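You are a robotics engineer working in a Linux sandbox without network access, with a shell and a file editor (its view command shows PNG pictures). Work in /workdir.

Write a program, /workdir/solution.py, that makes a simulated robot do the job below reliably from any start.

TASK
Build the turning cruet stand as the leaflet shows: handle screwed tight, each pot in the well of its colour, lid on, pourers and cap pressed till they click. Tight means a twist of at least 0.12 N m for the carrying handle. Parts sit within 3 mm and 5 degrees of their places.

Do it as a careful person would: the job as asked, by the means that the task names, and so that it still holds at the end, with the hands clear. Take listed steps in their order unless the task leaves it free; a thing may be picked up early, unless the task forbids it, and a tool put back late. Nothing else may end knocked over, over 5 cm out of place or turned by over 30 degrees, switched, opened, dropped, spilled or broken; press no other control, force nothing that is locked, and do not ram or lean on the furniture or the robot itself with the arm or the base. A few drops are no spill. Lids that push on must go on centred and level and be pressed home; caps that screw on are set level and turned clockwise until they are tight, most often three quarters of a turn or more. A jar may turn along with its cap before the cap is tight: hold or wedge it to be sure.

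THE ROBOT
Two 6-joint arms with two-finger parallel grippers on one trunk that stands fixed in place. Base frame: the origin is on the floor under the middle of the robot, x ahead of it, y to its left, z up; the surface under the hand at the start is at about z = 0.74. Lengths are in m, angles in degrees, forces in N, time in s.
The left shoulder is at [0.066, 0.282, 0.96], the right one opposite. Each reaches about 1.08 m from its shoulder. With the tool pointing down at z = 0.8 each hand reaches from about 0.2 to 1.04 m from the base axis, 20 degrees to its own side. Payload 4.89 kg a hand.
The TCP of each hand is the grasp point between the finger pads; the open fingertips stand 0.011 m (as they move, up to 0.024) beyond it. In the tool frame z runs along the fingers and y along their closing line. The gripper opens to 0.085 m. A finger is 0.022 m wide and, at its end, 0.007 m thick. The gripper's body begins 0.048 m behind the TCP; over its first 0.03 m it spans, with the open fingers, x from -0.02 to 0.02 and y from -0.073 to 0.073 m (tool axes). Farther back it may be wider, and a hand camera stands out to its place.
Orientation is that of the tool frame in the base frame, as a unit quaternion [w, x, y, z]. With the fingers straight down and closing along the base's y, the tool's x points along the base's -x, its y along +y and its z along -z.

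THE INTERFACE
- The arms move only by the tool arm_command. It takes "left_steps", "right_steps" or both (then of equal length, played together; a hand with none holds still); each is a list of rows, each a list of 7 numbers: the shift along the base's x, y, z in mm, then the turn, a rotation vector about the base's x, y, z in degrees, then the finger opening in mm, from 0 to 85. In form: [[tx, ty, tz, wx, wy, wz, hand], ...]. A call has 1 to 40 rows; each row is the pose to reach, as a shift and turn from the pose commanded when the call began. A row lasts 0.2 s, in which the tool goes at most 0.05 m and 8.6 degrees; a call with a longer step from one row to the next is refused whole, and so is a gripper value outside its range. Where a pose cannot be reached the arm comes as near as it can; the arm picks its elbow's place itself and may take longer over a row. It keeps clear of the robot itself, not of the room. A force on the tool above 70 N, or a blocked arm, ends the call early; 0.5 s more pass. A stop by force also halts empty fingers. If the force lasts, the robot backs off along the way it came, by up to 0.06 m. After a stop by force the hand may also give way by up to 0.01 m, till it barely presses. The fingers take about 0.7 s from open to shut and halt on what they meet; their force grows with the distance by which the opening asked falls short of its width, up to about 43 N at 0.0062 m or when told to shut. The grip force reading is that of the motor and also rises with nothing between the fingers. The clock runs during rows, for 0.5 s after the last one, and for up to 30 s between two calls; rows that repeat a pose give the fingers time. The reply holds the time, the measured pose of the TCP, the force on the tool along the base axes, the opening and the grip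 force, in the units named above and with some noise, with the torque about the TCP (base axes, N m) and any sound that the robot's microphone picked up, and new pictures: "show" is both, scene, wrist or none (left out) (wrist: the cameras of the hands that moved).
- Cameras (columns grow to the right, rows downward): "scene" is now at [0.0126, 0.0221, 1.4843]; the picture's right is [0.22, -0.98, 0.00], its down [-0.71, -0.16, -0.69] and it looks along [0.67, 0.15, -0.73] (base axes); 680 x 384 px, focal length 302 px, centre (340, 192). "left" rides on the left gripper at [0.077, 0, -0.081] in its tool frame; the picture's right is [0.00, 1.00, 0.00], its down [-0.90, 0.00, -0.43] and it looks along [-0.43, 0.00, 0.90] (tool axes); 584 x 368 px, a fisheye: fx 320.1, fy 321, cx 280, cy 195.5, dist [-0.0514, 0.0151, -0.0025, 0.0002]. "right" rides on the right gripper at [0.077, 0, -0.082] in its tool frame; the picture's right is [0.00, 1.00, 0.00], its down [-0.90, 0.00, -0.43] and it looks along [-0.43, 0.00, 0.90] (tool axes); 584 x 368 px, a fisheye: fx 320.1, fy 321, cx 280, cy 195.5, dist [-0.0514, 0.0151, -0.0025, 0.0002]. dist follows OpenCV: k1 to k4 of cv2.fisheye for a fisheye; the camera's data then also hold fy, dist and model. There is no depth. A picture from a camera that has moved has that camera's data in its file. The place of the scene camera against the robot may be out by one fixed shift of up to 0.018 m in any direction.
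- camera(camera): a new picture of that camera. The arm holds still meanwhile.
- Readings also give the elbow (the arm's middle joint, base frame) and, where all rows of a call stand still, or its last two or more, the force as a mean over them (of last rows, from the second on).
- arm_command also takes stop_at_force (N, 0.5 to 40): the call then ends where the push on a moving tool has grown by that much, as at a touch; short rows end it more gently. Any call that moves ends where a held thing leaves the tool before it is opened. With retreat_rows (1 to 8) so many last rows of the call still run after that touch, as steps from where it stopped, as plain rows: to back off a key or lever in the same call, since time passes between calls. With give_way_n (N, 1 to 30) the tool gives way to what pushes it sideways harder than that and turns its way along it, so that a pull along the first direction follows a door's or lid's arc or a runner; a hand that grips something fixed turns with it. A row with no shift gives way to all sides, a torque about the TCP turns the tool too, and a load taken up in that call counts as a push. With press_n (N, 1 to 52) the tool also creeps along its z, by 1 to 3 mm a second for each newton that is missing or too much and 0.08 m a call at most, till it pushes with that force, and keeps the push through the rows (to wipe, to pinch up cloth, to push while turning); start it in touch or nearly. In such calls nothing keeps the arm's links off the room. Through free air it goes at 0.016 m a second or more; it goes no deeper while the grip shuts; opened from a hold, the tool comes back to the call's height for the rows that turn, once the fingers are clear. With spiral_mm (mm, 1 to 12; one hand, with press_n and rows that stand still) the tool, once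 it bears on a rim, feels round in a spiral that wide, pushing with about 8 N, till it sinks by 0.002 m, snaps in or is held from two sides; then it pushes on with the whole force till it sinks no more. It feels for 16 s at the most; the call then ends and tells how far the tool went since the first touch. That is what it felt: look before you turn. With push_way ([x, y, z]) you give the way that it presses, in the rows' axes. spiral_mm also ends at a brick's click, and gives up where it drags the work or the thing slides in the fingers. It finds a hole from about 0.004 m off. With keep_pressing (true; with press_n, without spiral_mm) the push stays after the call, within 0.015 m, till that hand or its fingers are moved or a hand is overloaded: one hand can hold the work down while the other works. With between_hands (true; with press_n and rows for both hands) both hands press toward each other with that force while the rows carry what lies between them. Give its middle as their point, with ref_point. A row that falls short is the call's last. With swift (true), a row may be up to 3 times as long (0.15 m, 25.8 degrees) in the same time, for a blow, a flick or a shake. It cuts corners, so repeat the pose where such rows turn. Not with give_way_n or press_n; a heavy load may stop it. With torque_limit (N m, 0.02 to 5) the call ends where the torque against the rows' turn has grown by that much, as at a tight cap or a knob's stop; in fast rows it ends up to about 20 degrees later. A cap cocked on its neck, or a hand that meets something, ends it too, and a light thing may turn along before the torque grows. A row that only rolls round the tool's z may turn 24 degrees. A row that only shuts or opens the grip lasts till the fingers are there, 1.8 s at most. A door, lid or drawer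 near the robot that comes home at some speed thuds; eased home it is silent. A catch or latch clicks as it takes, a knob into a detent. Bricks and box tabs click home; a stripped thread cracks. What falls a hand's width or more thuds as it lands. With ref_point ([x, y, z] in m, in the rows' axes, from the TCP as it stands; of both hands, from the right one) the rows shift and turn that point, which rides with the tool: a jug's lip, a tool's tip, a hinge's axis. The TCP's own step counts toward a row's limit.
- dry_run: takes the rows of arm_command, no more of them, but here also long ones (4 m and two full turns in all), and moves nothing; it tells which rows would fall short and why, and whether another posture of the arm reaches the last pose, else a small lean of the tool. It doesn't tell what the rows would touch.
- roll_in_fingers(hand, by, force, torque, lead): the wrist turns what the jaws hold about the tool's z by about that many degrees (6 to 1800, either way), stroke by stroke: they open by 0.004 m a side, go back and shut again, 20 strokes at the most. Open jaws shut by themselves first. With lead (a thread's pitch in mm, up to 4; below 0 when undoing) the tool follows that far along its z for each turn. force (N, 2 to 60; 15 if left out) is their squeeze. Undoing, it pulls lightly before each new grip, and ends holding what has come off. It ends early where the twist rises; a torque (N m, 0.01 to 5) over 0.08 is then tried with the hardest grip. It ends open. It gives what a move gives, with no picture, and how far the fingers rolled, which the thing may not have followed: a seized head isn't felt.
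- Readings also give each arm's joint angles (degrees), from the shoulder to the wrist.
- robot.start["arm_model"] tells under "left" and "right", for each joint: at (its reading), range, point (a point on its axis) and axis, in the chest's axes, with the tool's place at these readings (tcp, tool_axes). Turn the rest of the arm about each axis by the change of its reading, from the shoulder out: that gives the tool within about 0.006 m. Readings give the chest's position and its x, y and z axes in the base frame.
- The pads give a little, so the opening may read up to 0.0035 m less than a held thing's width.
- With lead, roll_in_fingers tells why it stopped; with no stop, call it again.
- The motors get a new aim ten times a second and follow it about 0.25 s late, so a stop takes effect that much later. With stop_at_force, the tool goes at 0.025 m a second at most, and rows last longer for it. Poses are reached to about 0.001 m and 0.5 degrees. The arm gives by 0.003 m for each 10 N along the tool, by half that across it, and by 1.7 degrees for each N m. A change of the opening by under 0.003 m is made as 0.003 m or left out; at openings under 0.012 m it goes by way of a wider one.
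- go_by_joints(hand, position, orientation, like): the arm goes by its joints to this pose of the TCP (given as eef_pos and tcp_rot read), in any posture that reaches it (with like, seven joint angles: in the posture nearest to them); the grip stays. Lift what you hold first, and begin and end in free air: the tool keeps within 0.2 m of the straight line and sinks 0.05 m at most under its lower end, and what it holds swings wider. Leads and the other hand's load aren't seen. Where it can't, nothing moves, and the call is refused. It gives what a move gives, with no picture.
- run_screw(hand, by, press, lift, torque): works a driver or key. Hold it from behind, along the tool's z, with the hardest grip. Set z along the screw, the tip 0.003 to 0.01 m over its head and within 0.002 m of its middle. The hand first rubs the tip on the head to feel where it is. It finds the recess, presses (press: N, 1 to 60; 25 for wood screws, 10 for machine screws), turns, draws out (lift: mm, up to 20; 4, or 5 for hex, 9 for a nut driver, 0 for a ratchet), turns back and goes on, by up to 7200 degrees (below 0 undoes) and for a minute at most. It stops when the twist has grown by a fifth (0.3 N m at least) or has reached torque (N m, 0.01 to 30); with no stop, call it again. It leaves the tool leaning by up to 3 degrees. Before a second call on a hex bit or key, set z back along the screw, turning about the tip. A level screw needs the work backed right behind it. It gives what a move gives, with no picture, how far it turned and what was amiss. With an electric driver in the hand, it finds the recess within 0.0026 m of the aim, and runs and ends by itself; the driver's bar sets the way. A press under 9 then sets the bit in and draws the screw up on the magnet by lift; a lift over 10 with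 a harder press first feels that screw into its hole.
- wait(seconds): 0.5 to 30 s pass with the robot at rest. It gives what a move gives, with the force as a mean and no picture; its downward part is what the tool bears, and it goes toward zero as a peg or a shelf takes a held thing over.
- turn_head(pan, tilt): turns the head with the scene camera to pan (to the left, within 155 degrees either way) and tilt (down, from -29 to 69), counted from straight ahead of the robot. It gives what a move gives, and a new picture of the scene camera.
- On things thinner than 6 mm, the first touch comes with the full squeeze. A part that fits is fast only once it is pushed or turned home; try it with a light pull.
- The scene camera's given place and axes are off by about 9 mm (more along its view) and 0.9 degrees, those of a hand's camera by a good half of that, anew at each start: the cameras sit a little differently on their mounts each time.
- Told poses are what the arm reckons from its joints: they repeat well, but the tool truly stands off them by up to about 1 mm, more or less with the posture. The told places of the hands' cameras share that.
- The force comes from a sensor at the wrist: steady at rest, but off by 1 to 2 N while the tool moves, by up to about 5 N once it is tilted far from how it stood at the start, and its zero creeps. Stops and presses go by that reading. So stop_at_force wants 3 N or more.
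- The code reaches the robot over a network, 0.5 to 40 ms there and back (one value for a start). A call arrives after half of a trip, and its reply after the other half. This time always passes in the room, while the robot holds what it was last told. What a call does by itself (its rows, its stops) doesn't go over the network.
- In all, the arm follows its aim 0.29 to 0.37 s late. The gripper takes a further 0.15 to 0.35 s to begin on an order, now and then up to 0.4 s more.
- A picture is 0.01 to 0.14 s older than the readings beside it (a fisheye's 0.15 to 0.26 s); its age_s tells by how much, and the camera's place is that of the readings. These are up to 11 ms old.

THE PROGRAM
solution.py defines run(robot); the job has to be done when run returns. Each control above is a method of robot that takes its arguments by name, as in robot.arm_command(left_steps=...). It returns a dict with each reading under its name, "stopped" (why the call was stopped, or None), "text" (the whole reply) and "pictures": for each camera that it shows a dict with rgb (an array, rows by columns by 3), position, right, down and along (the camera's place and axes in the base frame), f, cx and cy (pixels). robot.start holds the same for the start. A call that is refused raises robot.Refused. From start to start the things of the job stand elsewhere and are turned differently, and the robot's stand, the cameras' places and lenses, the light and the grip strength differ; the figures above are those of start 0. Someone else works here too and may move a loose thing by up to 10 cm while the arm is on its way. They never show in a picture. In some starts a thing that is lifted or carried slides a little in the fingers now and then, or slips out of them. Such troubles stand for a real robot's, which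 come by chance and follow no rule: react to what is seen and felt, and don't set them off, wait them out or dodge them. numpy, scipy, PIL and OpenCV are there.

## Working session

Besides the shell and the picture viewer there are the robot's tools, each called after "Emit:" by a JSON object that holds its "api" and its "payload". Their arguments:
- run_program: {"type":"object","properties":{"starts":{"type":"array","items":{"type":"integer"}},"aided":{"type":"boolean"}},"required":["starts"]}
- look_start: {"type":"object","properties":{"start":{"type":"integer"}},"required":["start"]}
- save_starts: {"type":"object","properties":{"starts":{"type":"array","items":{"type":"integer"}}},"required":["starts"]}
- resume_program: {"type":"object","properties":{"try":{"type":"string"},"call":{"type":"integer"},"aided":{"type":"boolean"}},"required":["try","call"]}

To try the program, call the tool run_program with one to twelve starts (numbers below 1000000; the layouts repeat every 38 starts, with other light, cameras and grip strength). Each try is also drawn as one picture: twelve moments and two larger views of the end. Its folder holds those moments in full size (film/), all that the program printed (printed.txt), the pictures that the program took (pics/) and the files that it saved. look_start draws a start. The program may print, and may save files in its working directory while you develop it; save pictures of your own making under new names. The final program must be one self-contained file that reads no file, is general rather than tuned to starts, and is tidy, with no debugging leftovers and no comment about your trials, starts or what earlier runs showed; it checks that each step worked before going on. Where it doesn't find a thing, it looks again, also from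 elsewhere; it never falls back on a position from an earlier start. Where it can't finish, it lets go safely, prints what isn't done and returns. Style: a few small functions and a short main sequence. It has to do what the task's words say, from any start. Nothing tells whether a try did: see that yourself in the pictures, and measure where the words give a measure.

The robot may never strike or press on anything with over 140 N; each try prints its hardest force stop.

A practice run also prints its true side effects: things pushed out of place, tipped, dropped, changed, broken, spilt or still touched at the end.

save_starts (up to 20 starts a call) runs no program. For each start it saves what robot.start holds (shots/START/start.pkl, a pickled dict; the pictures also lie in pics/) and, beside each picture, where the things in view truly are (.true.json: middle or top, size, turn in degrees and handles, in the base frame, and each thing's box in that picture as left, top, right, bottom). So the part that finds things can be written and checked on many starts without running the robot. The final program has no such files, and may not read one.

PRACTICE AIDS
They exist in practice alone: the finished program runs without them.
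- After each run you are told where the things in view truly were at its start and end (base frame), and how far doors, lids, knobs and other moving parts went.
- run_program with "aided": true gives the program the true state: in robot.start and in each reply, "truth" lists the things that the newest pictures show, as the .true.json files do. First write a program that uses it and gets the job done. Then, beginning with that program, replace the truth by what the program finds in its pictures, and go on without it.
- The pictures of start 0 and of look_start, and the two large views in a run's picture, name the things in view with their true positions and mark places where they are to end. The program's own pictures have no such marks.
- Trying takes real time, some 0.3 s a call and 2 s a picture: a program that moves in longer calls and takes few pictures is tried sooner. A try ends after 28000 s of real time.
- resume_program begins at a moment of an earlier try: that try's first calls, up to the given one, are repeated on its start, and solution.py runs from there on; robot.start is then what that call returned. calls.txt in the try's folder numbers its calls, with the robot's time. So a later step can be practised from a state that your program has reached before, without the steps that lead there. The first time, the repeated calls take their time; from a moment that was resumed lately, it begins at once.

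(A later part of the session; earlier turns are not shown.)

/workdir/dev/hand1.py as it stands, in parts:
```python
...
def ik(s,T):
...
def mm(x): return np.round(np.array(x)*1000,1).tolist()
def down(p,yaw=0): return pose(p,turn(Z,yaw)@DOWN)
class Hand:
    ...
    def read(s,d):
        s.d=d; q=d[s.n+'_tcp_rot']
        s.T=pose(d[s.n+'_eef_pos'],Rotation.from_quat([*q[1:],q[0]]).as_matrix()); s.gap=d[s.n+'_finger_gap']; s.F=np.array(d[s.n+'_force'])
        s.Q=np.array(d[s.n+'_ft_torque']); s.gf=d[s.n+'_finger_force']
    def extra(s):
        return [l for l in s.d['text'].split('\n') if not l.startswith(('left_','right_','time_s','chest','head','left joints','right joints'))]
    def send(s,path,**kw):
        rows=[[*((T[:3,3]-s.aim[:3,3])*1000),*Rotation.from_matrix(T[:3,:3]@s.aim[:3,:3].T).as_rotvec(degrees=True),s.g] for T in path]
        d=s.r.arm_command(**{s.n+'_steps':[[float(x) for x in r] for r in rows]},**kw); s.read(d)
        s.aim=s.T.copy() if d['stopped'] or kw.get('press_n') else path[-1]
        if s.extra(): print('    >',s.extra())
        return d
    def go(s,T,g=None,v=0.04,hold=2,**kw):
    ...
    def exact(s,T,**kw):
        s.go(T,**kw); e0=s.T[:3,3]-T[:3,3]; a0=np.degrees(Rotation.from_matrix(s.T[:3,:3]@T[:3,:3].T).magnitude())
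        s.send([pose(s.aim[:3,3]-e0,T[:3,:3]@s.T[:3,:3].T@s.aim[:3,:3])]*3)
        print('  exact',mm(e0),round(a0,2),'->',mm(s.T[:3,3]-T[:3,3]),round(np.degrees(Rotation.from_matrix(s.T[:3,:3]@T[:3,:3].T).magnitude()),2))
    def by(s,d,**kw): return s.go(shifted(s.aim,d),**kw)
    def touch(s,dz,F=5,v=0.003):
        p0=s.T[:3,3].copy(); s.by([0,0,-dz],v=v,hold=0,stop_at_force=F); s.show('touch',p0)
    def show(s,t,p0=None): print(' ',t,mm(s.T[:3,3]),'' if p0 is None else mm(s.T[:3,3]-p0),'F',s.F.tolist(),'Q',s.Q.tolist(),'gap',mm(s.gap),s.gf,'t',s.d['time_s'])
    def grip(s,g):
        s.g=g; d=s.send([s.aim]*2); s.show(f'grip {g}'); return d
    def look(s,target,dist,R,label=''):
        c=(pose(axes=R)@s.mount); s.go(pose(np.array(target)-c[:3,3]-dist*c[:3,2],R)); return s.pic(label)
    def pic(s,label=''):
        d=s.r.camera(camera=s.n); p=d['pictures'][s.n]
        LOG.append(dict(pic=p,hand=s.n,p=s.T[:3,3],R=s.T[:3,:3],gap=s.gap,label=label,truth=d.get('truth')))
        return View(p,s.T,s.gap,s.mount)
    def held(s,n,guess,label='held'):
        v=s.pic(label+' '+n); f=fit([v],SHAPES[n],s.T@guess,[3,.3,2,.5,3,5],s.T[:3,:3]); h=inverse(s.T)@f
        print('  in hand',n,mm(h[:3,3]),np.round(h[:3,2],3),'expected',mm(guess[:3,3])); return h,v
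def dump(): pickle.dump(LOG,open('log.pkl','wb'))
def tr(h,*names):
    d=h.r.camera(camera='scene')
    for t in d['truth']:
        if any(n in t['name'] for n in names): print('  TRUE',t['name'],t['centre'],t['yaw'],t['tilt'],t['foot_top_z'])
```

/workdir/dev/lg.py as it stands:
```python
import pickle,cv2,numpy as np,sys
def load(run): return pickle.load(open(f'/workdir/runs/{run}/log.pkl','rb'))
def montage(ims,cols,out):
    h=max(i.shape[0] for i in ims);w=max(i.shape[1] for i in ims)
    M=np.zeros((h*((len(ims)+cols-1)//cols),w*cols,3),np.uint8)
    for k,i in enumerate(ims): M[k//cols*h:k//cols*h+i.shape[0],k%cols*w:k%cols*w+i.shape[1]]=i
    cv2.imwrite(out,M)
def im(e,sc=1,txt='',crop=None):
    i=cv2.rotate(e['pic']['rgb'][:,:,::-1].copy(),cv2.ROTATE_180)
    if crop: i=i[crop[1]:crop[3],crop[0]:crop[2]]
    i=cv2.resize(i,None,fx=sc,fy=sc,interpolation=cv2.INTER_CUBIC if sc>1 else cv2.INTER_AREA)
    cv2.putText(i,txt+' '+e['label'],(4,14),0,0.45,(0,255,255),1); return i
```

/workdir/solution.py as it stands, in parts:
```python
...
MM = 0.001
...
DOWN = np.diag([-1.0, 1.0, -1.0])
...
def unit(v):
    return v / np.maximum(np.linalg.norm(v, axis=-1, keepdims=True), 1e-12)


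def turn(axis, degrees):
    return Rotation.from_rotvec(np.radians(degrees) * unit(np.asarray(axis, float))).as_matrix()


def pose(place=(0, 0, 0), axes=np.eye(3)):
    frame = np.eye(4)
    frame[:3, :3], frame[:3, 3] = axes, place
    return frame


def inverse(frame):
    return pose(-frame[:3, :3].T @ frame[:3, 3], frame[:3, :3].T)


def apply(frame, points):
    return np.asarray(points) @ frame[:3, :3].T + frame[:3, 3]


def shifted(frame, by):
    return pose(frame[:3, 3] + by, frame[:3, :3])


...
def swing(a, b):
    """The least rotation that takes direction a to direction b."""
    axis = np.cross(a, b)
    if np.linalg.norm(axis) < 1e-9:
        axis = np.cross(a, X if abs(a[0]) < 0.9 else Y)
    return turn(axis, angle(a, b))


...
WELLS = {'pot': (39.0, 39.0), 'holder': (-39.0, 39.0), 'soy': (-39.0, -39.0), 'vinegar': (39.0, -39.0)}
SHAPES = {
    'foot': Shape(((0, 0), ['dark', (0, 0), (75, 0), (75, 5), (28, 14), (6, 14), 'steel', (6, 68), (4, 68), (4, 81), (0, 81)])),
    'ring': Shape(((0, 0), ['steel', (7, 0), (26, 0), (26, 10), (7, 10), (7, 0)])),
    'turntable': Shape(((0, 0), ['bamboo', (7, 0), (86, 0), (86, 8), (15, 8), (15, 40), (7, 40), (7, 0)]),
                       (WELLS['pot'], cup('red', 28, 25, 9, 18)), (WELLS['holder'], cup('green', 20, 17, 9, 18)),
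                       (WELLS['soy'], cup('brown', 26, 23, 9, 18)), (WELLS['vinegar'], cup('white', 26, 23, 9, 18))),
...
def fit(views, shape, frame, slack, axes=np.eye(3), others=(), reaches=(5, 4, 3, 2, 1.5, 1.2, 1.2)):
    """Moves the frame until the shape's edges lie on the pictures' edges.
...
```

View /tmp/a.png

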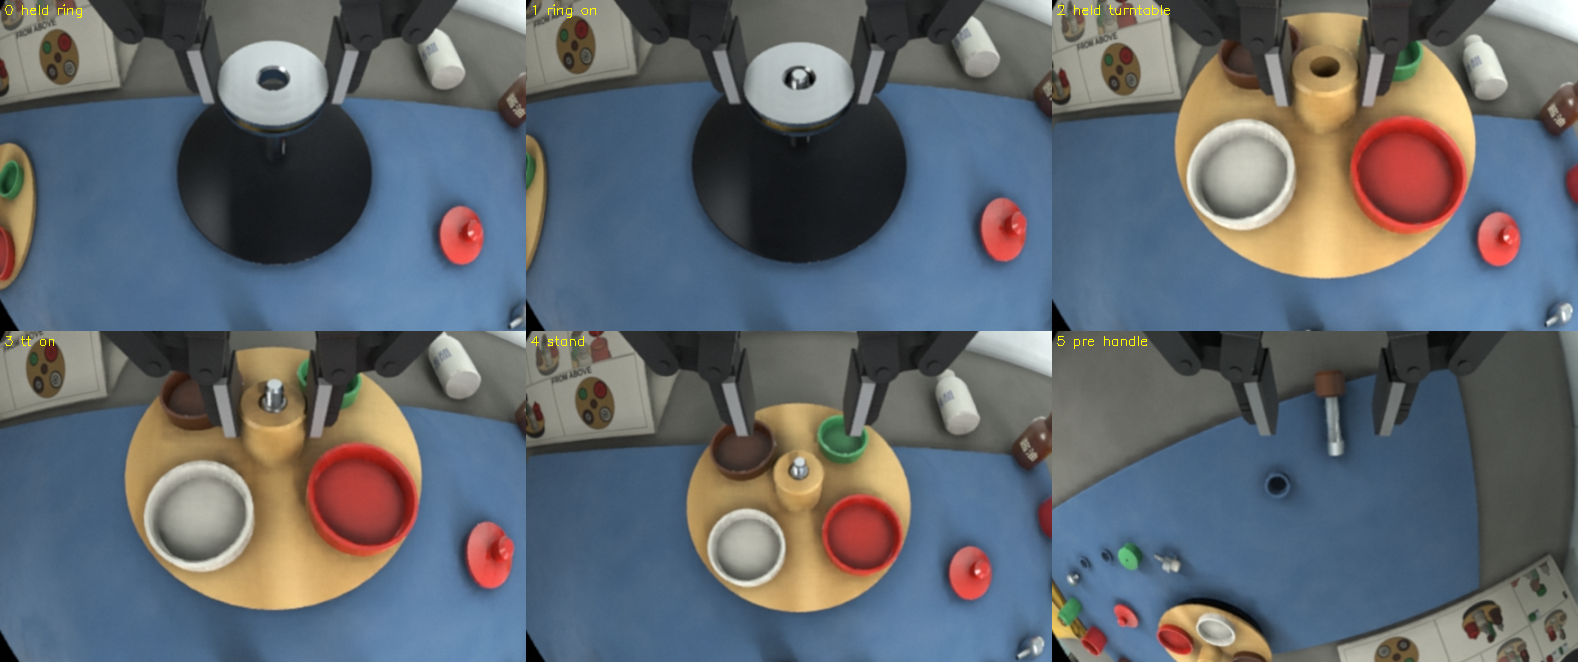

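```bash
cd /workdir; tail -9 runs/007_start0/calls.txt; python3 - <<'E'
s=open('dev/hand1.py').read()
s=s.replace("if s.extra(): print('    >',s.extra())","if s.extra(): print('    >',' | '.join(s.extra()).replace('the force on the tool changed by as much as was asked; the commanded pose now lies on the row\\'s line, as far along as the tool got','TOUCH'))")
s=s.replace("    def by(s","    def exact(s,T,**kw): s.go(T,**kw)\n    def by(s")
s+='''
def side_grasp(c,a,tilt,along,depth):
    y=unit(np.cross(a,Z)); ah=unit(a*[1,1,0]); z=-np.sin(np.radians(tilt))*ah-np.cos(np.radians(tilt))*Z; R=np.c_[np.cross(y,z),y,z]
    if R[2,0]<-1e-6 or abs(R[2,0])<1e-6 and R[0,0]>0: R=R@turn(Z,180)
    return pose(c+along*a-z*depth,R)
def best_yaw(s,f,h):
    best=None
    for yaw in range(0,360,10):
        G=pose(f[:3,3],turn(Z,yaw)@f[:3,:3])@inverse(h)
        try: q=ik(s,G)
        except AssertionError: continue
        cost=abs(q[1])+.2*abs(q[3])+(q[2]*s>0)*40
        if best is None or cost<best[0]: best=cost,G,q
    return best[1]
'''
open('dev/hand1.py','w').write(s)
E
cat > dev/m4.py <<'E'
def run(robot):
  try:
    L=Hand(robot,'left'); post=np.array([.7291,.1674,0])
    T=down([.6,.35,.9]); err=lambda: mm(L.T[:3,3]-L.aim[:3,3])
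    L.go(T); o=[err()]
    for k in range(3): L.send([L.aim]*3); o.append(err())
    print('still',o); o=[]
    for k in range(6): L.by([.0003,0,0]); o.append(err())
    print('0.3mm',o); o=[]
    for k in range(6): L.by([0,0,-.003]); o.append(err())
    print('down3',o); o=[]
    for k in range(4): L.go(shifted(T,[0,0,.03])); L.go(T); o.append(err())
    print('repeat',o)
    a=unit(np.array([-.983,.172,.09])); c=np.array([.485,.422,.7648]); f=pose(c-.042*a,swing(Z,a))
    L.g=46; v=L.look(c,.17,DOWN,'handle'); f=fit([v],SHAPES['handle'],f,[5,5,.3,1,1,10],reaches=(8,8,6,5,4,3,2,1.5,1.2)); a=f[:3,2]; c=apply(f,SHAPES['handle'].middle); print(mm(c),a)
    T=side_grasp(c,a,15,.029,.014)
    L.go(shifted(T,[0,0,.06]),g=46); L.go(T,v=.02); L.grip(0); h=inverse(L.T)@f
    L.by([0,0,.12]); h,v=L.held('handle',h)
    G=best_yaw(1,pose([.56,.40,.752]),h); print(ik(1,G))
    L.go(shifted(G,[0,0,.08])); L.go(shifted(G,[0,0,.005]),v=.02); L.held('handle',h); L.touch(.012,3,.002); L.grip(46); L.by(-.06*G[:3,2],v=.02); L.pic('stood'); tr(L,'handle')
    L.by([0,0,.08]); L.go(down([.56,.40,.9])); v=L.pic('handle up')
    f=fit([v],SHAPES['handle'],pose([.56,.40,.752]),[5,5,.3,.3,.3,10]); print(mm(f[:3,3]),f[:3,2])
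    L.go(down(f[:3,3]+[0,0,.084])); L.grip(0); h=inverse(L.T)@f
    L.by([0,0,.1]); L.go(down(post+[0,0,.84+.084])); h,v=L.held('handle',h)
    G=down(post+[0,0,.84+.084]); G=shifted(G,(post-(G@h)[:3,3])*[1,1,0]); L.go(G)
    L.touch(.03,5,.002); L.pic('on stud'); tr(L,'handle','foot')
  finally: dump()
E
cat src/[a-d]_*.py dev/hand1.py dev/m4.py > solution.py
```

```text
62 92.7 s arm_command
63 92.7 s camera
64 93.9 s arm_command
65 94.0 s camera
66 98.2 s arm_command
67 100.0 s arm_command
68 100.9 s arm_command
69 100.9 s camera
70 102.5 s arm_command
```

Emit:
{"api": "resume_program", "payload": {"try": "runs/007_start0", "call": 64, "aided": true}}

```text
start 0: the program ran to its end; ended at 169 s after 53 calls; force stops 0; side effects: cr handle is still touched; picture: runs/008_start0/film.png
truly, at the start (base frame, m): iron foot middle [0.729, 0.167, 0.793], turned 88.0 degrees; bearing ring middle [0.585, 0.251, 0.757], turned 156.0 degrees; bamboo turntable middle [0.662, 0.481, 0.772], turned -180.0 degrees; soy sauce cruet middle [0.795, -0.115, 0.791], turned 27.0 degrees; vinegar cruet middle [0.863, -0.018, 0.762], turned 88.0 degrees; chilli pot middle [0.709, -0.131, 0.773], turned 21.0 degrees; chilli pot lid middle [0.664, 0.015, 0.767], turned 171.0 degrees; toothpick holder middle [0.63, -0.128, 0.781], turned -3.0 degrees; carrying handle middle [0.484, 0.417, 0.765], turned -10.0 degrees; steel pourer middle [0.584, 0.173, 0.764], turned -35.0 degrees; steel pourer middle [0.564, -0.056, 0.764], turned 6.0 degrees; toothpick cap middle [0.566, 0.111, 0.761], turned -17.0 degrees; yellow t-shirt middle [0.616, -0.262, 0.752], its own corners (two of the hem, then the upper outer ends) [[0.491, -0.191, 0.742], [0.504,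 -0.188, 0.752], [0.592, -0.272, 0.756], [0.597, -0.288, 0.745]], the middle of its top edge [0.518, -0.333, 0.749], 25% lying open; blue board middle [0.628, 0.205, 0.753], turned -90.0 degrees; cruet stand leaflet middle [0.918, 0.54, 0.873], turned -90.0 degrees
truly, at the end (base frame, m): iron foot middle [0.729, 0.167, 0.793], turned 88.0 degrees; bamboo turntable middle [0.729, 0.167, 0.802], turned -173.0 degrees; soy sauce cruet middle [0.795, -0.115, 0.791], turned 27.0 degrees; vinegar cruet middle [0.863, -0.018, 0.762], turned 88.0 degrees; chilli pot middle [0.709, -0.131, 0.773], turned 21.0 degrees; chilli pot lid middle [0.664, 0.015, 0.767], turned 171.0 degrees; toothpick holder middle [0.63, -0.128, 0.781], turned -3.0 degrees; carrying handle middle [0.729, 0.167, 0.869], turned 155.0 degrees; steel pourer middle [0.585, 0.172, 0.764], turned -44.0 degrees; steel pourer middle [0.573, -0.055, 0.765], turned 9.0 degrees; toothpick cap middle [0.566, 0.111, 0.761], turned -17.0 degrees; blue board middle [0.628, 0.205, 0.753], turned -90.0 degrees; yellow t-shirt middle [0.616, -0.262, 0.752], its own corners (two of the hem, then the upper outer ends) [[0.491, -0.191, 0.742], [0.504, -0.188, 0.752], [0.592, -0.272, 0.756], [0.597, -0.288, 0.745]], the middle of its top edge [0.518, -0.333, 0.749], 25% lying open; cruet stand leaflet middle [0.918, 0.54, 0.873], turned -90.0 degrees
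still [[0.1, -0.5, 0.1], [0.1, -0.3, -0.2], [0.1, -0.3, -0.2], [0.1, -0.3, -0.2]]
0.3mm [[0.9, 0.1, -0.2], [0.5, 0.1, -0.2], [0.3, 0.1, -0.2], [0.8, -0.1, 0.0], [0.4, -0.1, 0.0], [0.1, -0.1, 0.0]]
down3 [[0.3, 0.0, -0.3], [0.3, 0.0, -0.3], [0.2, 0.0, -0.3], [0.1, 0.1, -0.2], [0.1, -0.1, 0.5], [0.0, 0.0, 0.5]]
repeat [[-0.1, -0.5, 0.1], [0.5, -0.5, -0.1], [0.5, -0.2, 0.0], [0.1, -0.6, -0.2]]
[484.7, 422.9, 764.5] [-0.97419817  0.20937575  0.08425985]
  grip 0 [453.5, 429.4, 780.6]  F [0.2, 0.0, -0.4] Q [0.04, 0.09, 0.01] gap 29.5 42.7 t 136.0
  in hand handle [66.2, -0.2, 38.5] [-0.941 -0.008 -0.338] expected [66.1, -0.1, 38.0]
[ 46.26621757 -10.42627253 -69.90382958 -78.41123086]
  in hand handle [66.4, -0.3, 37.9] [-0.943  0.002 -0.334] expected [66.2, -0.2, 38.5]
    > stopped in row 5 (left hand): TOUCH
  touch [550.2, 408.9, 827.3] [0.4, -0.3, -5.1] F [4.0, -1.6, 0.0] Q [0.19, 0.32, -0.15] gap 29.5 42.9 t 149.1
  grip 46 [550.2, 408.9, 827.4]  F [3.9, -1.4, 0.1] Q [0.19, 0.34, -0.16] gap 46.1 0.0 t 150.5
  TRUE carrying handle [0.561, 0.399, 0.794] 155.0 0 [0.752, 0.836]
[560.6, 399.3, 752.0] [ 4.59278499e-05 -4.36796540e-05  9.99999998e-01]
  grip 0 [560.9, 399.1, 836.1]  F [0.0, -0.6, 1.5] Q [0.06, 0.01, 0.01] gap 30.0 42.8 t 161.3
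  in hand handle [0.8, 0.7, 85.2] [-0.003 -0.007 -1.   ] expected [0.2, 0.7, 84.1]
    > stopped in row 9 (left hand): TOUCH
  touch [729.0, 167.1, 911.2] [-1.3, 0.1, -12.4] F [-2.5, -1.0, 1.0] Q [0.11, 0.11, 0.03] gap 30.0 42.9 t 169.1
  TRUE iron foot [0.729, 0.167, 0.793] 88.0 0 [0.752, 0.833]
  TRUE carrying handle [0.729, 0.167, 0.869] 155.0 0 [0.827, 0.912]
```

```bash
cd /workdir; tail -4 runs/008_start0/calls.txt; cat > dev/m5.py <<'E'
def run(robot):
  try:
    L=Hand(robot,'left')
    for k in range(7):
        d=robot.roll_in_fingers(hand='left',by=360,force=25,torque=0.2,lead=1.25); L.read(d); L.show('rolled'); print(L.extra(),d['stopped'],[k for k in d if not k.startswith(('left_','right_'))] if k==0 else '')
        tr(L,'handle','foot','turnt')
        if k==0: L.pic('rolled')
        if 'tight' in d['text'] or d['stopped']: break
  finally: dump()
E
cat src/[a-d]_*.py dev/hand1.py dev/m5.py > solution.py
```

```text
114 166.8 s arm_command
115 169.1 s arm_command
116 169.1 s camera
117 169.1 s camera
```

Emit:
{"api": "resume_program", "payload": {"try": "runs/008_start0", "call": 115, "aided": true}}

```text
start 0: the program ran to its end; ended at 311 s after 11 calls; force stops 0; side effects: none; picture: runs/009_start0/film.png
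truly, at the start (base frame, m): iron foot middle [0.729, 0.167, 0.793], turned 88.0 degrees; bearing ring middle [0.585, 0.251, 0.757], turned 156.0 degrees; bamboo turntable middle [0.662, 0.481, 0.772], turned -180.0 degrees; soy sauce cruet middle [0.795, -0.115, 0.791], turned 27.0 degrees; vinegar cruet middle [0.863, -0.018, 0.762], turned 88.0 degrees; chilli pot middle [0.709, -0.131, 0.773], turned 21.0 degrees; chilli pot lid middle [0.664, 0.015, 0.767], turned 171.0 degrees; toothpick holder middle [0.63, -0.128, 0.781], turned -3.0 degrees; carrying handle middle [0.484, 0.417, 0.765], turned -10.0 degrees; steel pourer middle [0.584, 0.173, 0.764], turned -35.0 degrees; steel pourer middle [0.564, -0.056, 0.764], turned 6.0 degrees; toothpick cap middle [0.566, 0.111, 0.761], turned -17.0 degrees; yellow t-shirt middle [0.616, -0.262, 0.752], its own corners (two of the hem, then the upper outer ends) [[0.491, -0.191, 0.742], [0.504, -0.188, 0.752], [0.592, -0.272, 0.756], [0.597, -0.288, 0.745]], the middle of its top edge [0.518, -0.333, 0.749], 25% lying open; blue board middle [0.628, 0.205, 0.753], turned -90.0 degrees; cruet stand leaflet middle [0.918, 0.54, 0.873], turned -90.0 degrees
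truly, at the end (base frame, m): iron foot middle [0.729, 0.167, 0.793], turned 88.0 degrees; bamboo turntable middle [0.729, 0.167, 0.802], turned -173.0 degrees; soy sauce cruet middle [0.795, -0.115, 0.791], turned 27.0 degrees; vinegar cruet middle [0.863, -0.018, 0.762], turned 88.0 degrees; chilli pot middle [0.709, -0.131, 0.773], turned 21.0 degrees; chilli pot lid middle [0.664, 0.015, 0.767], turned 171.0 degrees; toothpick holder middle [0.63, -0.128, 0.781], turned -3.0 degrees; carrying handle middle [0.729, 0.167, 0.864], turned 9.0 degrees; steel pourer middle [0.585, 0.172, 0.764], turned -44.0 degrees; steel pourer middle [0.573, -0.055, 0.765], turned 9.0 degrees; toothpick cap middle [0.566, 0.111, 0.761], turned -17.0 degrees; blue board middle [0.628, 0.205, 0.753], turned -90.0 degrees; yellow t-shirt middle [0.616, -0.262, 0.752], its own corners (two of the hem, then the upper outer ends) [[0.491, -0.191, 0.742], [0.504, -0.188, 0.752], [0.592, -0.272, 0.756], [0.597, -0.288, 0.745]], the middle of its top edge [0.518, -0.333, 0.749], 25% lying open; cruet stand leaflet middle [0.918, 0.54, 0.873], turned -90.0 degrees
  rolled [728.8, 167.1, 914.2]  F [-0.3, -0.1, 0.4] Q [0.03, -0.04, 0.0] gap 44.4 0.1 t 199.1
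['fingers rolled: 360.0', 'strokes: 4'] None ['stopped', 'text', 'time_s', 'chest position', 'chest axes', 'head pan, tilt', 'fingers rolled', 'strokes', 'truth', 'pictures']
  TRUE iron foot [0.729, 0.167, 0.793] 88.0 0 [0.752, 0.833]
  TRUE bamboo turntable [0.729, 0.167, 0.802] -173.0 0 [0.782, 0.821]
  TRUE carrying handle [0.729, 0.167, 0.869] 166.0 0 [0.827, 0.911]
  rolled [728.5, 166.9, 913.4]  F [-0.1, -0.4, 0.2] Q [0.07, -0.01, 0.0] gap 44.4 0.1 t 231.3
['fingers rolled: 360.0', 'strokes: 4'] None 
  TRUE iron foot [0.729, 0.167, 0.793] 88.0 0 [0.752, 0.833]
  TRUE bamboo turntable [0.729, 0.167, 0.802] -173.0 0 [0.782, 0.821]
  TRUE carrying handle [0.729, 0.167, 0.868] 166.0 0 [0.826, 0.91]
  rolled [728.9, 167.3, 912.7]  F [-0.2, -0.3, 0.2] Q [0.06, -0.02, 0.02] gap 44.4 0.0 t 261.4
['fingers rolled: 360.0', 'strokes: 4'] None 
  TRUE iron foot [0.729, 0.167, 0.793] 88.0 0 [0.752, 0.833]
  TRUE bamboo turntable [0.729, 0.167, 0.802] -173.0 0 [0.782, 0.821]
  TRUE carrying handle [0.729, 0.167, 0.866] 167.0 0 [0.824, 0.908]
  rolled [728.7, 167.2, 911.6]  F [0.0, -0.3, 0.2] Q [0.07, 0.0, 0.02] gap 44.4 0.0 t 293.1
['fingers rolled: 360.0', 'strokes: 4'] None 
  TRUE iron foot [0.729, 0.167, 0.793] 88.0 0 [0.752, 0.833]
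  TRUE bamboo turntable [0.729, 0.167, 0.802] -173.0 0 [0.782, 0.821]
  TRUE carrying handle [0.729, 0.167, 0.865] 168.0 0 [0.823, 0.907]
  rolled [728.8, 167.0, 911.0]  F [0.0, -0.3, 0.7] Q [0.06, 0.01, 0.01] gap 44.4 0.1 t 310.5
['fingers rolled: 107.0', 'strokes: 3', 'stopped: the twist at the wrist rose to the torque asked for'] the twist at the wrist rose to the torque asked for 
  TRUE iron foot [0.729, 0.167, 0.793] 88.0 0 [0.752, 0.833]
  TRUE bamboo turntable [0.729, 0.167, 0.802] -173.0 0 [0.782, 0.821]
  TRUE carrying handle [0.729, 0.167, 0.864] 9.0 0 [0.822, 0.906]
```

```bash
cd /workdir; tail -3 runs/009_start0/calls.txt
cat > dev/m6.py <<'E'
def run(robot):
  try:
    L=Hand(robot,'left'); post=np.array([.7291,.1674,0]); L.by([0,0,.06])
    tt=pose(post+[0,0,.782],turn(Z,-173)); hd=(SHAPES['handle'],pose(post+[0,0,.822]))
    def well(n):
        nonlocal tt
        w=apply(tt,[WELLS[n][0]*MM,WELLS[n][1]*MM,0]); r=w-post; return w*[1,1,0],np.degrees(np.arctan2(r[1],r[0]))+180
    def pick(n,c,z,g,yaw=0,z0=.752):
        L.go(down([c[0],c[1],.97],yaw),g=g); L.go(down([c[0],c[1],z0+z+.04],yaw)); v=L.pic('pre '+n); f=fit([v],SHAPES[n],pose([c[0],c[1],z0]),[5,5,.3,.2,.2,9]); print(n,mm(f[:3,3]))
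        L.go(down(f[:3,3]+[0,0,z],yaw),v=.02); L.grip(0); h=inverse(L.T)@f; L.go(down([c[0],c[1],.93+z],yaw)); return h
    def over(n,h,wn,z):
        nonlocal tt
        w,yaw=well(wn); L.go(down(w+[0,0,.93+h[2,3]],yaw)); L.go(down(w+[0,0,z+.012+h[2,3]],yaw)); h,v=L.held(n,h)
        tt=fit([v],SHAPES['turntable'],tt,[1,1,.5,.2,.2,5],others=[hd,(SHAPES[n],L.T@h)]); print('tt',mm(tt[:3,3]),np.degrees(np.arctan2(tt[1,0],tt[0,0])))
        w,_=well(wn); G=down(w+[0,0,z+.004+h[2,3]],yaw); return shifted(G,(w-(G@h)[:3,3])*[1,1,0]),h
    def trials(G,h,offs,dz,F=5):
        for off in offs:
            L.go(shifted(G,G[:3,:3]@[off[0]*MM,off[1]*MM,0]),v=.02); L.by([0,0,-dz],v=.002,hold=0,stop_at_force=F)
            print('   off',off,'tool err',mm(G[:3,:3].T@(L.T[:3,3]-G[:3,3]))[:2],'bottom z',mm((L.T@h)[2,3]),L.F)
            if off!=offs[-1]: L.go(pose([*L.aim[:2,3],G[2,3]],G[:3,:3]),v=.01)
    for n,c,z,g in (('holder',(.63,-.128),.062,46),('pot',(.709,-.131),.048,62),('soy',(.795,-.115),.062,58)):
        h=pick(n,c,z,g); G,h=over(n,h,n,.80)
        trials(G,h,[(3,0),(2,0),(-1.2,0),(0,0)],.02); L.grip(g); L.by([0,0,.09]); tr(L,{'holder':'holder','pot':'chilli pot','soy':'soy'}[n],'turnt')
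    L.go(down([.62,.2,1.0])); L.g=44
    n='pourer'; a=unit(np.array([-.69,-.72,0])); c=np.array([.585,.172,.7645]); f=pose(c-.018*a,swing(Z,a))
    v=L.look(c,.17,DOWN,n); f=fit([v],SHAPES[n],f,[5,5,.3,1,1,10]); a=f[:3,2]; c=apply(f,SHAPES[n].middle); print(mm(c),a)
    T=side_grasp(c,a,40,-.0035,.0195)
    L.go(shifted(T,[0,0,.08])); L.go(shifted(T,-.03*T[:3,2])); L.pic('pre pourer'); L.go(T,v=.02); L.grip(0); h=inverse(L.T)@f
    L.by([0,0,.12]); h,v=L.held(n,h)
    G=best_yaw(1,pose([.56,.40,.752]),h); print(ik(1,G))
    L.go(shifted(G,[0,0,.1])); L.go(shifted(G,[0,0,.005]),v=.02); L.held(n,h); L.touch(.012,3,.002); L.grip(44); L.by(-.06*G[:3,2],v=.02); L.pic('stood'); tr(L,'pourer')
    L.by([0,0,.1]); h=pick(n,(.56,.40),.035,40); G,h=over(n,h,'soy',.869)
    trials(G,h,[(3,0),(2,0),(-1.2,0),(0,0)],.016)
    for F in (10,20,30,40):
        L.send([L.aim]*5,press_n=F); L.show(f'press {F}'); print(mm((L.T@h)[2,3]))
        if 'click' in L.d['text']: break
    L.held(n,h); L.grip(40); L.by([0,0,.06]); tr(L,'pourer','soy','turnt')
    h=pick('lid',(.664,.015),.042,30); G,h=over('lid',h,'pot',.833)
    trials(G,h,[(3,0),(2,0),(0,0)],.016); L.grip(30); L.by([0,0,.09]); tr(L,'chilli','turnt')
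    h=pick('cap',(.566,.111),.029,48); G,h=over('cap',h,'holder',.850)
    trials(G,h,[(3,0),(2,0),(-1.2,0),(0,0)],.024)
    for F in (10,20,30,40):
        L.send([L.aim]*5,press_n=F); L.show(f'press {F}'); print(mm((L.T@h)[2,3]))
        if 'click' in L.d['text']: break
    L.held('cap',h); L.grip(48); L.by([0,0,.09]); tr(L,'toothpick','turnt')
    L.g=85
    for yaw in (0,90,-90): L.look(post+[0,0,.84],.22,turn(Z,yaw)@DOWN,'stand')
  finally: dump()
E
cat src/[a-d]_*.py dev/hand1.py dev/m6.py > solution.py
```

```text
124 293.1 s camera
125 310.5 s roll_in_fingers
126 310.5 s camera
```

Emit:
{"api": "resume_program", "payload": {"try": "runs/009_start0", "call": 126, "aided": true}}

```text
start 0: the program crashed; ended at 387 s after 47 calls; force stops 0; side effects: none; picture: runs/010_start0/film.png
truly, at the start (base frame, m): iron foot middle [0.729, 0.167, 0.793], turned 88.0 degrees; bearing ring middle [0.585, 0.251, 0.757], turned 156.0 degrees; bamboo turntable middle [0.662, 0.481, 0.772], turned -180.0 degrees; soy sauce cruet middle [0.795, -0.115, 0.791], turned 27.0 degrees; vinegar cruet middle [0.863, -0.018, 0.762], turned 88.0 degrees; chilli pot middle [0.709, -0.131, 0.773], turned 21.0 degrees; chilli pot lid middle [0.664, 0.015, 0.767], turned 171.0 degrees; toothpick holder middle [0.63, -0.128, 0.781], turned -3.0 degrees; carrying handle middle [0.484, 0.417, 0.765], turned -10.0 degrees; steel pourer middle [0.584, 0.173, 0.764], turned -35.0 degrees; steel pourer middle [0.564, -0.056, 0.764], turned 6.0 degrees; toothpick cap middle [0.566, 0.111, 0.761], turned -17.0 degrees; yellow t-shirt middle [0.616, -0.262, 0.752], its own corners (two of the hem, then the upper outer ends) [[0.491, -0.191, 0.742], [0.504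, -0.188, 0.752], [0.592, -0.272, 0.756], [0.597, -0.288, 0.745]], the middle of its top edge [0.518, -0.333, 0.749], 25% lying open; blue board middle [0.628, 0.205, 0.753], turned -90.0 degrees; cruet stand leaflet middle [0.918, 0.54, 0.873], turned -90.0 degrees
truly, at the end (base frame, m): iron foot middle [0.729, 0.167, 0.793], turned 88.0 degrees; bamboo turntable middle [0.728, 0.166, 0.802], turned -173.0 degrees; soy sauce cruet middle [0.795, -0.115, 0.791], turned 27.0 degrees; vinegar cruet middle [0.863, -0.018, 0.762], turned 88.0 degrees; chilli pot middle [0.694, 0.122, 0.81], turned 69.0 degrees; chilli pot lid middle [0.664, 0.015, 0.767], turned 171.0 degrees; toothpick holder middle [0.771, 0.131, 0.818], turned 139.0 degrees; carrying handle middle [0.729, 0.167, 0.864], turned 9.0 degrees; steel pourer middle [0.585, 0.172, 0.764], turned -44.0 degrees; steel pourer middle [0.573, -0.055, 0.765], turned 9.0 degrees; toothpick cap middle [0.566, 0.111, 0.761], turned -17.0 degrees; blue board middle [0.628, 0.205, 0.753], turned -90.0 degrees; yellow t-shirt middle [0.616, -0.262, 0.752], its own corners (two of the hem, then the upper outer ends) [[0.491, -0.191, 0.742], [0.504, -0.188, 0.752], [0.592, -0.272, 0.756], [0.597, -0.288, 0.745]], the middle of its top edge [0.518, -0.333, 0.749], 25% lying open
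) tool err [2.2, -0.3] bottom z 797.0 [-0.7  0.6  1.4]
    > stopped in row 6 (left hand): TOUCH
   off (2, 0) tool err [2.2, 0.4] bottom z 797.9 [-0.3 -0.2 -0.1]
    > stopped in row 11 (left hand): TOUCH
   off (-1.2, 0) tool err [-0.3, -0.4] bottom z 789.5 [-0.3 -0.2  2.4]
    > stopped in row 11 (left hand): TOUCH
   off (0, 0) tool err [0.3, 0.2] bottom z 789.7 [ 0.1 -0.4  2.4]
  grip 46 [772.4, 132.9, 851.1]  F [0.2, -0.6, 0.6] Q [0.1, 0.04, 0.02] gap 46.3 0.0 t 348.5
  TRUE bamboo turntable [0.728, 0.167, 0.802] -172.0 0 [0.782, 0.821]
  TRUE toothpick holder [0.773, 0.133, 0.818] 139.0 0 [0.789, 0.848]
pot [708.5, -130.7, 751.9]
  grip 0 [708.3, -130.7, 799.8]  F [-0.5, -0.1, 1.2] Q [0.06, -0.05, 0.03] gap 47.3 41.5 t 360.1
  in hand pot [-1.0, -0.0, 48.8] [ 0.016  0.006 -1.   ] expected [0.0, -0.2, 47.9]
tt [728.1, 167.1, 781.8] -172.29281322191883
    > stopped in row 7 (left hand): TOUCH
   off (3, 0) tool err [2.5, 0.4] bottom z 795.8 [1.5 1.3 0.8]
    > stopped in row 7 (left hand): TOUCH
   off (2, 0) tool err [1.8, 0.1] bottom z 795.9 [0.4 0.4 0.3]
    > stopped in row 11 (left hand): TOUCH
   off (-1.2, 0) tool err [-0.3, 0.3] bottom z 788.4 [ 0.1 -0.5  1.3]
    > stopped in row 11 (left hand): TOUCH
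   off (0, 0) tool err [0.2, 0.1] bottom z 788.7 [-0.1 -0.5  1.4]
  grip 62 [693.9, 122.3, 837.5]  F [-0.1, -0.4, 1.0] Q [0.08, -0.01, 0.02] gap 61.9 0.2 t 385.7
  TRUE bamboo turntable [0.728, 0.166, 0.802] -173.0 0 [0.782, 0.822]
  TRUE chilli pot [0.694, 0.122, 0.81] 69.0 0 [0.789, 0.831]
  TRUE chilli pot lid [0.664, 0.015, 0.767] 171.0 0 [0.752, 0.782]
Traceback (most recent call last):
  File "solution.py", line 418, in run
    h=pick(n,c,z,g); G,h=over(n,h,n,.80)
  File "solution.py", line 405, in pick
    L.go(down([c[0],c[1],.97],yaw),g=g); L.go(down([c[0],c[1],z0+z+.04],yaw)); v=L.pic('pre '+n); f=fit([v],SHAPES[n],pose([c[0],c[1],z0]),[5,5,.3,.2,.2,9]); print(n,mm(f[:3,3]))
    ~~~~^^^^^^^^^^^^^^^^^^^^^^^^^^^^^^^
  File "solution.py", line 349, in go
    q1=ik(s.s,T); q0=ik(s.s,s.aim); p0=s.aim[:3,3]; p=T[:3,3]
  File "solution.py", line 327, in ik
    assert c<=1,T
           ^^^^
AssertionError: [[-1.     0.     0.     0.795]
 [ 0.     1.     0.    -0.115]
 [ 0.     0.    -1.     0.97 ]
 [ 0.     0.     0.     1.   ]]
```

```bash
cd /workdir; tail -2 runs/010_start0/calls.txt; python3 - <<'E'
s=open('dev/m6.py').read()
s=s.replace("; L.by([0,0,.06])\n","""
    Q=Hand(robot,'right'); L.go(down([.6,.35,1.0]))
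    Q.go(down([.795,-.115,.92]),g=58); Q.go(down([.7945,-.115,.814]),v=.02); Q.grip(0); Q.by([0,0,.02]); Q.by([-.1,0,0]); Q.by([0,0,-.02],v=.01); Q.grip(58); Q.by([0,0,.1]); Q.go(down([.5,-.5,1.05]))
""",1)
s=s.replace("(('holder',(.63,-.128),.062,46),('pot',(.709,-.131),.048,62),('soy',(.795,-.115),.062,58))","(('soy',(.695,-.115),.072,58),)")
open('dev/m6.py','w').write(s)
E
cat src/[a-d]_*.py dev/hand1.py dev/m6.py > solution.py
```

```text
172 387.3 s arm_command
173 387.3 s camera
```

Emit:
{"api": "resume_program", "payload": {"try": "runs/010_start0", "call": 172, "aided": true}}

```text
start 0: the program ran to its end; ended at 617 s after 135 calls; force stops 0; side effects: none; picture: runs/011_start0/film.png
truly, at the start (base frame, m): iron foot middle [0.729, 0.167, 0.793], turned 88.0 degrees; bearing ring middle [0.585, 0.251, 0.757], turned 156.0 degrees; bamboo turntable middle [0.662, 0.481, 0.772], turned -180.0 degrees; soy sauce cruet middle [0.795, -0.115, 0.791], turned 27.0 degrees; vinegar cruet middle [0.863, -0.018, 0.762], turned 88.0 degrees; chilli pot middle [0.709, -0.131, 0.773], turned 21.0 degrees; chilli pot lid middle [0.664, 0.015, 0.767], turned 171.0 degrees; toothpick holder middle [0.63, -0.128, 0.781], turned -3.0 degrees; carrying handle middle [0.484, 0.417, 0.765], turned -10.0 degrees; steel pourer middle [0.584, 0.173, 0.764], turned -35.0 degrees; steel pourer middle [0.564, -0.056, 0.764], turned 6.0 degrees; toothpick cap middle [0.566, 0.111, 0.761], turned -17.0 degrees; yellow t-shirt middle [0.616, -0.262, 0.752], its own corners (two of the hem, then the upper outer ends) [[0.491, -0.191, 0.742], [0.504, -0.188, 0.752], [0.592, -0.272, 0.756], [0.597, -0.288, 0.745]], the middle of its top edge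 [0.518, -0.333, 0.749], 25% lying open; blue board middle [0.628, 0.205, 0.753], turned -90.0 degrees; cruet stand leaflet middle [0.918, 0.54, 0.873], turned -90.0 degrees
truly, at the end (base frame, m): iron foot middle [0.729, 0.166, 0.793], turned 88.0 degrees; bamboo turntable middle [0.728, 0.167, 0.802], turned -172.0 degrees; soy sauce cruet middle [0.763, 0.211, 0.828], turned -100.0 degrees; vinegar cruet middle [0.863, -0.018, 0.762], turned 88.0 degrees; chilli pot middle [0.695, 0.123, 0.81], turned 71.0 degrees; chilli pot lid middle [0.696, 0.124, 0.839], turned -137.0 degrees; toothpick holder middle [0.773, 0.134, 0.818], turned 139.0 degrees; carrying handle middle [0.729, 0.166, 0.864], turned 9.0 degrees; steel pourer middle [0.763, 0.211, 0.876], turned -7.0 degrees; steel pourer middle [0.573, -0.055, 0.765], turned 9.0 degrees; toothpick cap middle [0.773, 0.134, 0.849], turned 128.0 degrees; blue board middle [0.628, 0.205, 0.753], turned -90.0 degrees; yellow t-shirt middle [0.616, -0.262, 0.752], its own corners (two of the hem, then the upper outer ends) [[0.491, -0.191, 0.742], [0.504, -0.188, 0.752], [0.592, -0.272, 0.756], [0.597, -0.288, 0.745]], the middle of its top edge [0.518, -0.333, 0.749], 25% lying open; cruet stand leaflet middle [0.918, 0.54, 0.873], turned -90.0 degrees
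  TRUE steel pourer [0.764, 0.209, 0.876] -9.0 0 [0.858, 0.894]
  TRUE steel pourer [0.573, -0.055, 0.765] 9.0 90 [0.747, 0.782]
lid [663.9, 15.3, 751.9]
  grip 0 [663.6, 14.5, 790.2]  F [-4.1, 5.3, 35.3] Q [0.24, 0.02, 0.0] gap 15.6 42.3 t 533.5
  in hand lid [-0.1, 0.8, 38.7] [-0.022 -0.005 -1.   ] expected [0.6, 0.9, 38.3]
tt [728.4, 167.4, 781.8] -172.21528832352158
    > stopped in row 4 (left hand): TOUCH
   off (3, 0) tool err [4.0, 0.6] bottom z 823.1 [0.9 0.6 3.1]
    > stopped in row 9 (left hand): TOUCH
   off (2, 0) tool err [3.4, 0.1] bottom z 824.0 [-0.5 -0.3  2. ]
    > stopped in row 9 (left hand): TOUCH
   off (0, 0) tool err [-0.4, 0.7] bottom z 823.9 [-0.1 -0.3  2.3]
  grip 30 [695.4, 123.6, 862.6]  F [-0.3, -0.3, 1.3] Q [0.06, -0.03, 0.02] gap 30.5 0.0 t 554.0
  TRUE bamboo turntable [0.729, 0.166, 0.802] -173.0 0 [0.782, 0.821]
  TRUE chilli pot [0.695, 0.123, 0.81] 70.0 0 [0.789, 0.831]
  TRUE chilli pot lid [0.696, 0.124, 0.839] -138.0 0 [0.824, 0.854]
cap [566.6, 111.1, 752.0]
  grip 0 [566.3, 110.9, 781.1]  F [-0.4, -0.7, 1.3] Q [0.11, -0.04, 0.03] gap 33.1 42.0 t 563.1
  in hand cap [-0.2, 0.2, 29.9] [-0.002 -0.003 -1.   ] expected [-0.2, 0.3, 29.1]
tt [728.1, 166.8, 781.8] -172.92635989502864
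    > stopped in row 12 (left hand): TOUCH
   off (3, 0) tool err [3.2, -0.0] bottom z 838.9 [-1.3  0.7  2.8]
    > stopped in row 11 (left hand): TOUCH
   off (2, 0) tool err [2.1, -0.1] bottom z 839.4 [ 0.2 -0.1  1.9]
    > stopped in row 7 (left hand): TOUCH
   off (-1.2, 0) tool err [-0.5, 0.3] bottom z 845.2 [-0.4 -0.1  1.2]
    > stopped in row 12 (left hand): TOUCH
   off (0, 0) tool err [-0.5, -0.2] bottom z 839.3 [-0.5 -0.3  2.6]
  press 10 [771.5, 132.9, 868.2]  F [0.7, -0.5, 10.6] Q [0.11, 0.02, 0.01] gap 33.1 42.0 t 592.5
838.3
  press 20 [772.2, 132.8, 867.2]  F [0.7, -1.3, 18.9] Q [0.08, -0.03, 0.02] gap 33.1 42.2 t 594.2
837.3
    > heard: snap
  press 30 [773.4, 132.1, 864.9]  F [0.4, -2.4, 28.9] Q [0.03, -0.09, 0.01] gap 33.1 42.2 t 595.8
835.0
  press 40 [773.9, 132.2, 859.9]  F [-0.8, -1.4, 37.7] Q [-0.06, -0.04, 0.03] gap 32.9 41.8 t 597.4
830.0
  in hand cap [-1.9, 0.3, 27.9] [ 0.035 -0.002 -0.999] expected [-0.2, 0.2, 29.9]
  grip 48 [774.2, 132.4, 861.4]  F [-0.4, -0.1, 0.8] Q [0.04, -0.02, 0.02] gap 47.5 0.0 t 600.2
  TRUE bamboo turntable [0.728, 0.167, 0.802] -172.0 0 [0.782, 0.821]
  TRUE toothpick holder [0.773, 0.134, 0.818] 139.0 0 [0.789, 0.848]
  TRUE toothpick cap [0.773, 0.134, 0.849] 128.0 0 [0.839, 0.858]
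```

```bash
cd /workdir; cut -c1-190 runs/011_start0/printed.txt | grep -v TOUCH | head -42; python3 - <<'E'
import sys; sys.path.insert(0,'dev')
from lg import *
L=load('011_start0')
montage([im(L[k],1,str(k),(100,0,500,260)) for k in range(len(L))],4,'/tmp/a.png')
E
```

```text
  grip 0 [794.6, -115.0, 814.4]  F [0.2, 0.3, 0.4] Q [-0.06, -0.02, 0.02] gap 43.9 42.4 t 398.1
  grip 58 [694.2, -115.3, 814.4]  F [0.5, 0.4, 0.8] Q [-0.04, 0.06, 0.0] gap 57.6 0.1 t 403.9
soy [694.4, -115.3, 751.9]
  grip 0 [694.4, -115.3, 823.5]  F [-0.2, 0.4, 0.9] Q [-0.02, -0.04, 0.02] gap 42.0 42.9 t 417.7
  in hand soy [-0.6, 0.2, 72.5] [ 0.004 -0.001 -1.   ] expected [0.0, 0.1, 71.6]
tt [728.7, 167.1, 782.0] -172.79672808899107
   off (3, 0) tool err [1.7, -0.1] bottom z 796.2 [-0.6 -1.6  1.3]
   off (2, 0) tool err [2.8, 0.4] bottom z 797.0 [-0.5 -0.4 -0.1]
   off (-1.2, 0) tool err [-0.3, -0.1] bottom z 788.4 [ 0.  -0.6  1.3]
   off (0, 0) tool err [-0.6, -0.1] bottom z 788.6 [-0.3 -0.2  1.5]
  grip 58 [762.3, 210.8, 861.1]  F [-0.1, -0.2, 1.2] Q [0.05, 0.0, 0.02] gap 58.1 0.1 t 445.5
  TRUE bamboo turntable [0.729, 0.167, 0.802] -173.0 0 [0.782, 0.821]
  TRUE soy sauce cruet [0.762, 0.21, 0.828] -101.0 0 [0.789, 0.867]
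[584.6, 172.3, 764.5] [-0.67733272 -0.73567556  0.00136606]
  grip 0 [578.3, 165.8, 779.6]  F [-1.9, 1.0, 0.5] Q [-0.03, -0.14, -0.13] gap 24.5 43.0 t 463.2
  in hand pourer [10.7, 0.2, 29.4] [-0.764 -0.009 -0.645] expected [11.0, 0.2, 28.9]
[ 39.58983436   3.99277213 -49.69351564 -94.53570135]
  in hand pourer [10.5, 0.2, 29.6] [-0.761 -0.012 -0.649] expected [10.7, 0.2, 29.4]
  touch [550.6, 412.2, 778.5] [0.4, -0.2, -5.2] F [3.5, -1.7, 1.0] Q [0.32, 0.48, -0.18] gap 24.5 42.7 t 473.1
  grip 44 [550.6, 412.2, 778.5]  F [3.6, -1.8, 1.0] Q [0.33, 0.5, -0.18] gap 44.4 0.0 t 474.5
  TRUE steel pourer [0.56, 0.4, 0.77] 117.0 0 [0.752, 0.788]
  TRUE steel pourer [0.573, -0.055, 0.765] 9.0 90 [0.747, 0.782]
pourer [559.1, 400.2, 752.0]
  grip 0 [558.9, 400.3, 787.2]  F [0.0, -0.2, 1.0] Q [0.06, 0.02, 0.02] gap 24.7 42.7 t 486.5
  in hand pourer [-1.0, -0.1, 35.8] [ 0.017  0.006 -1.   ] expected [-0.0, -0.2, 35.2]
tt [728.6, 167.7, 781.9] -172.9664794787881
   off (3, 0) tool err [4.0, -0.3] bottom z 865.8 [-0.4 -0.7  2.2]
   off (2, 0) tool err [1.6, 0.1] bottom z 858.0 [-0.4 -1.4  3.7]
   off (-1.2, 0) tool err [-1.5, 0.3] bottom z 858.5 [0.5 0.4 3.4]
   off (0, 0) tool err [-0.4, 0.0] bottom z 858.4 [ 0.1 -0.5  3.6]
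  press 10 [763.5, 212.0, 893.7]  F [1.0, 0.7, 10.4] Q [0.07, 0.07, 0.02] gap 24.7 42.7 t 514.5
857.9
    > heard: snap
  press 20 [765.0, 212.3, 891.9]  F [1.1, 3.5, 19.7] Q [0.14, 0.15, -0.02] gap 24.7 42.8 t 516.1
856.1
  press 30 [765.3, 212.6, 891.1]  F [1.5, 2.7, 29.2] Q [0.11, 0.09, 0.02] gap 24.7 42.7 t 517.8
855.3
  press 40 [765.3, 212.3, 887.9]  F [-0.2, 3.0, 39.2] Q [0.2, 0.25, -0.02] gap 24.7 42.9 t 519.4
852.1
  in hand pourer [-3.1, -0.1, 35.4] [ 0.035  0.008 -0.999] expected [-1.0, -0.1, 35.8]
  grip 40 [766.1, 212.4, 889.1]  F [0.3, -0.1, 1.1] Q [0.02, 0.07, 0.03] gap 40.3 0.0 t 521.9
  TRUE bamboo turntable [0.728, 0.166, 0.802] -174.0 0 [0.782, 0.821]
```

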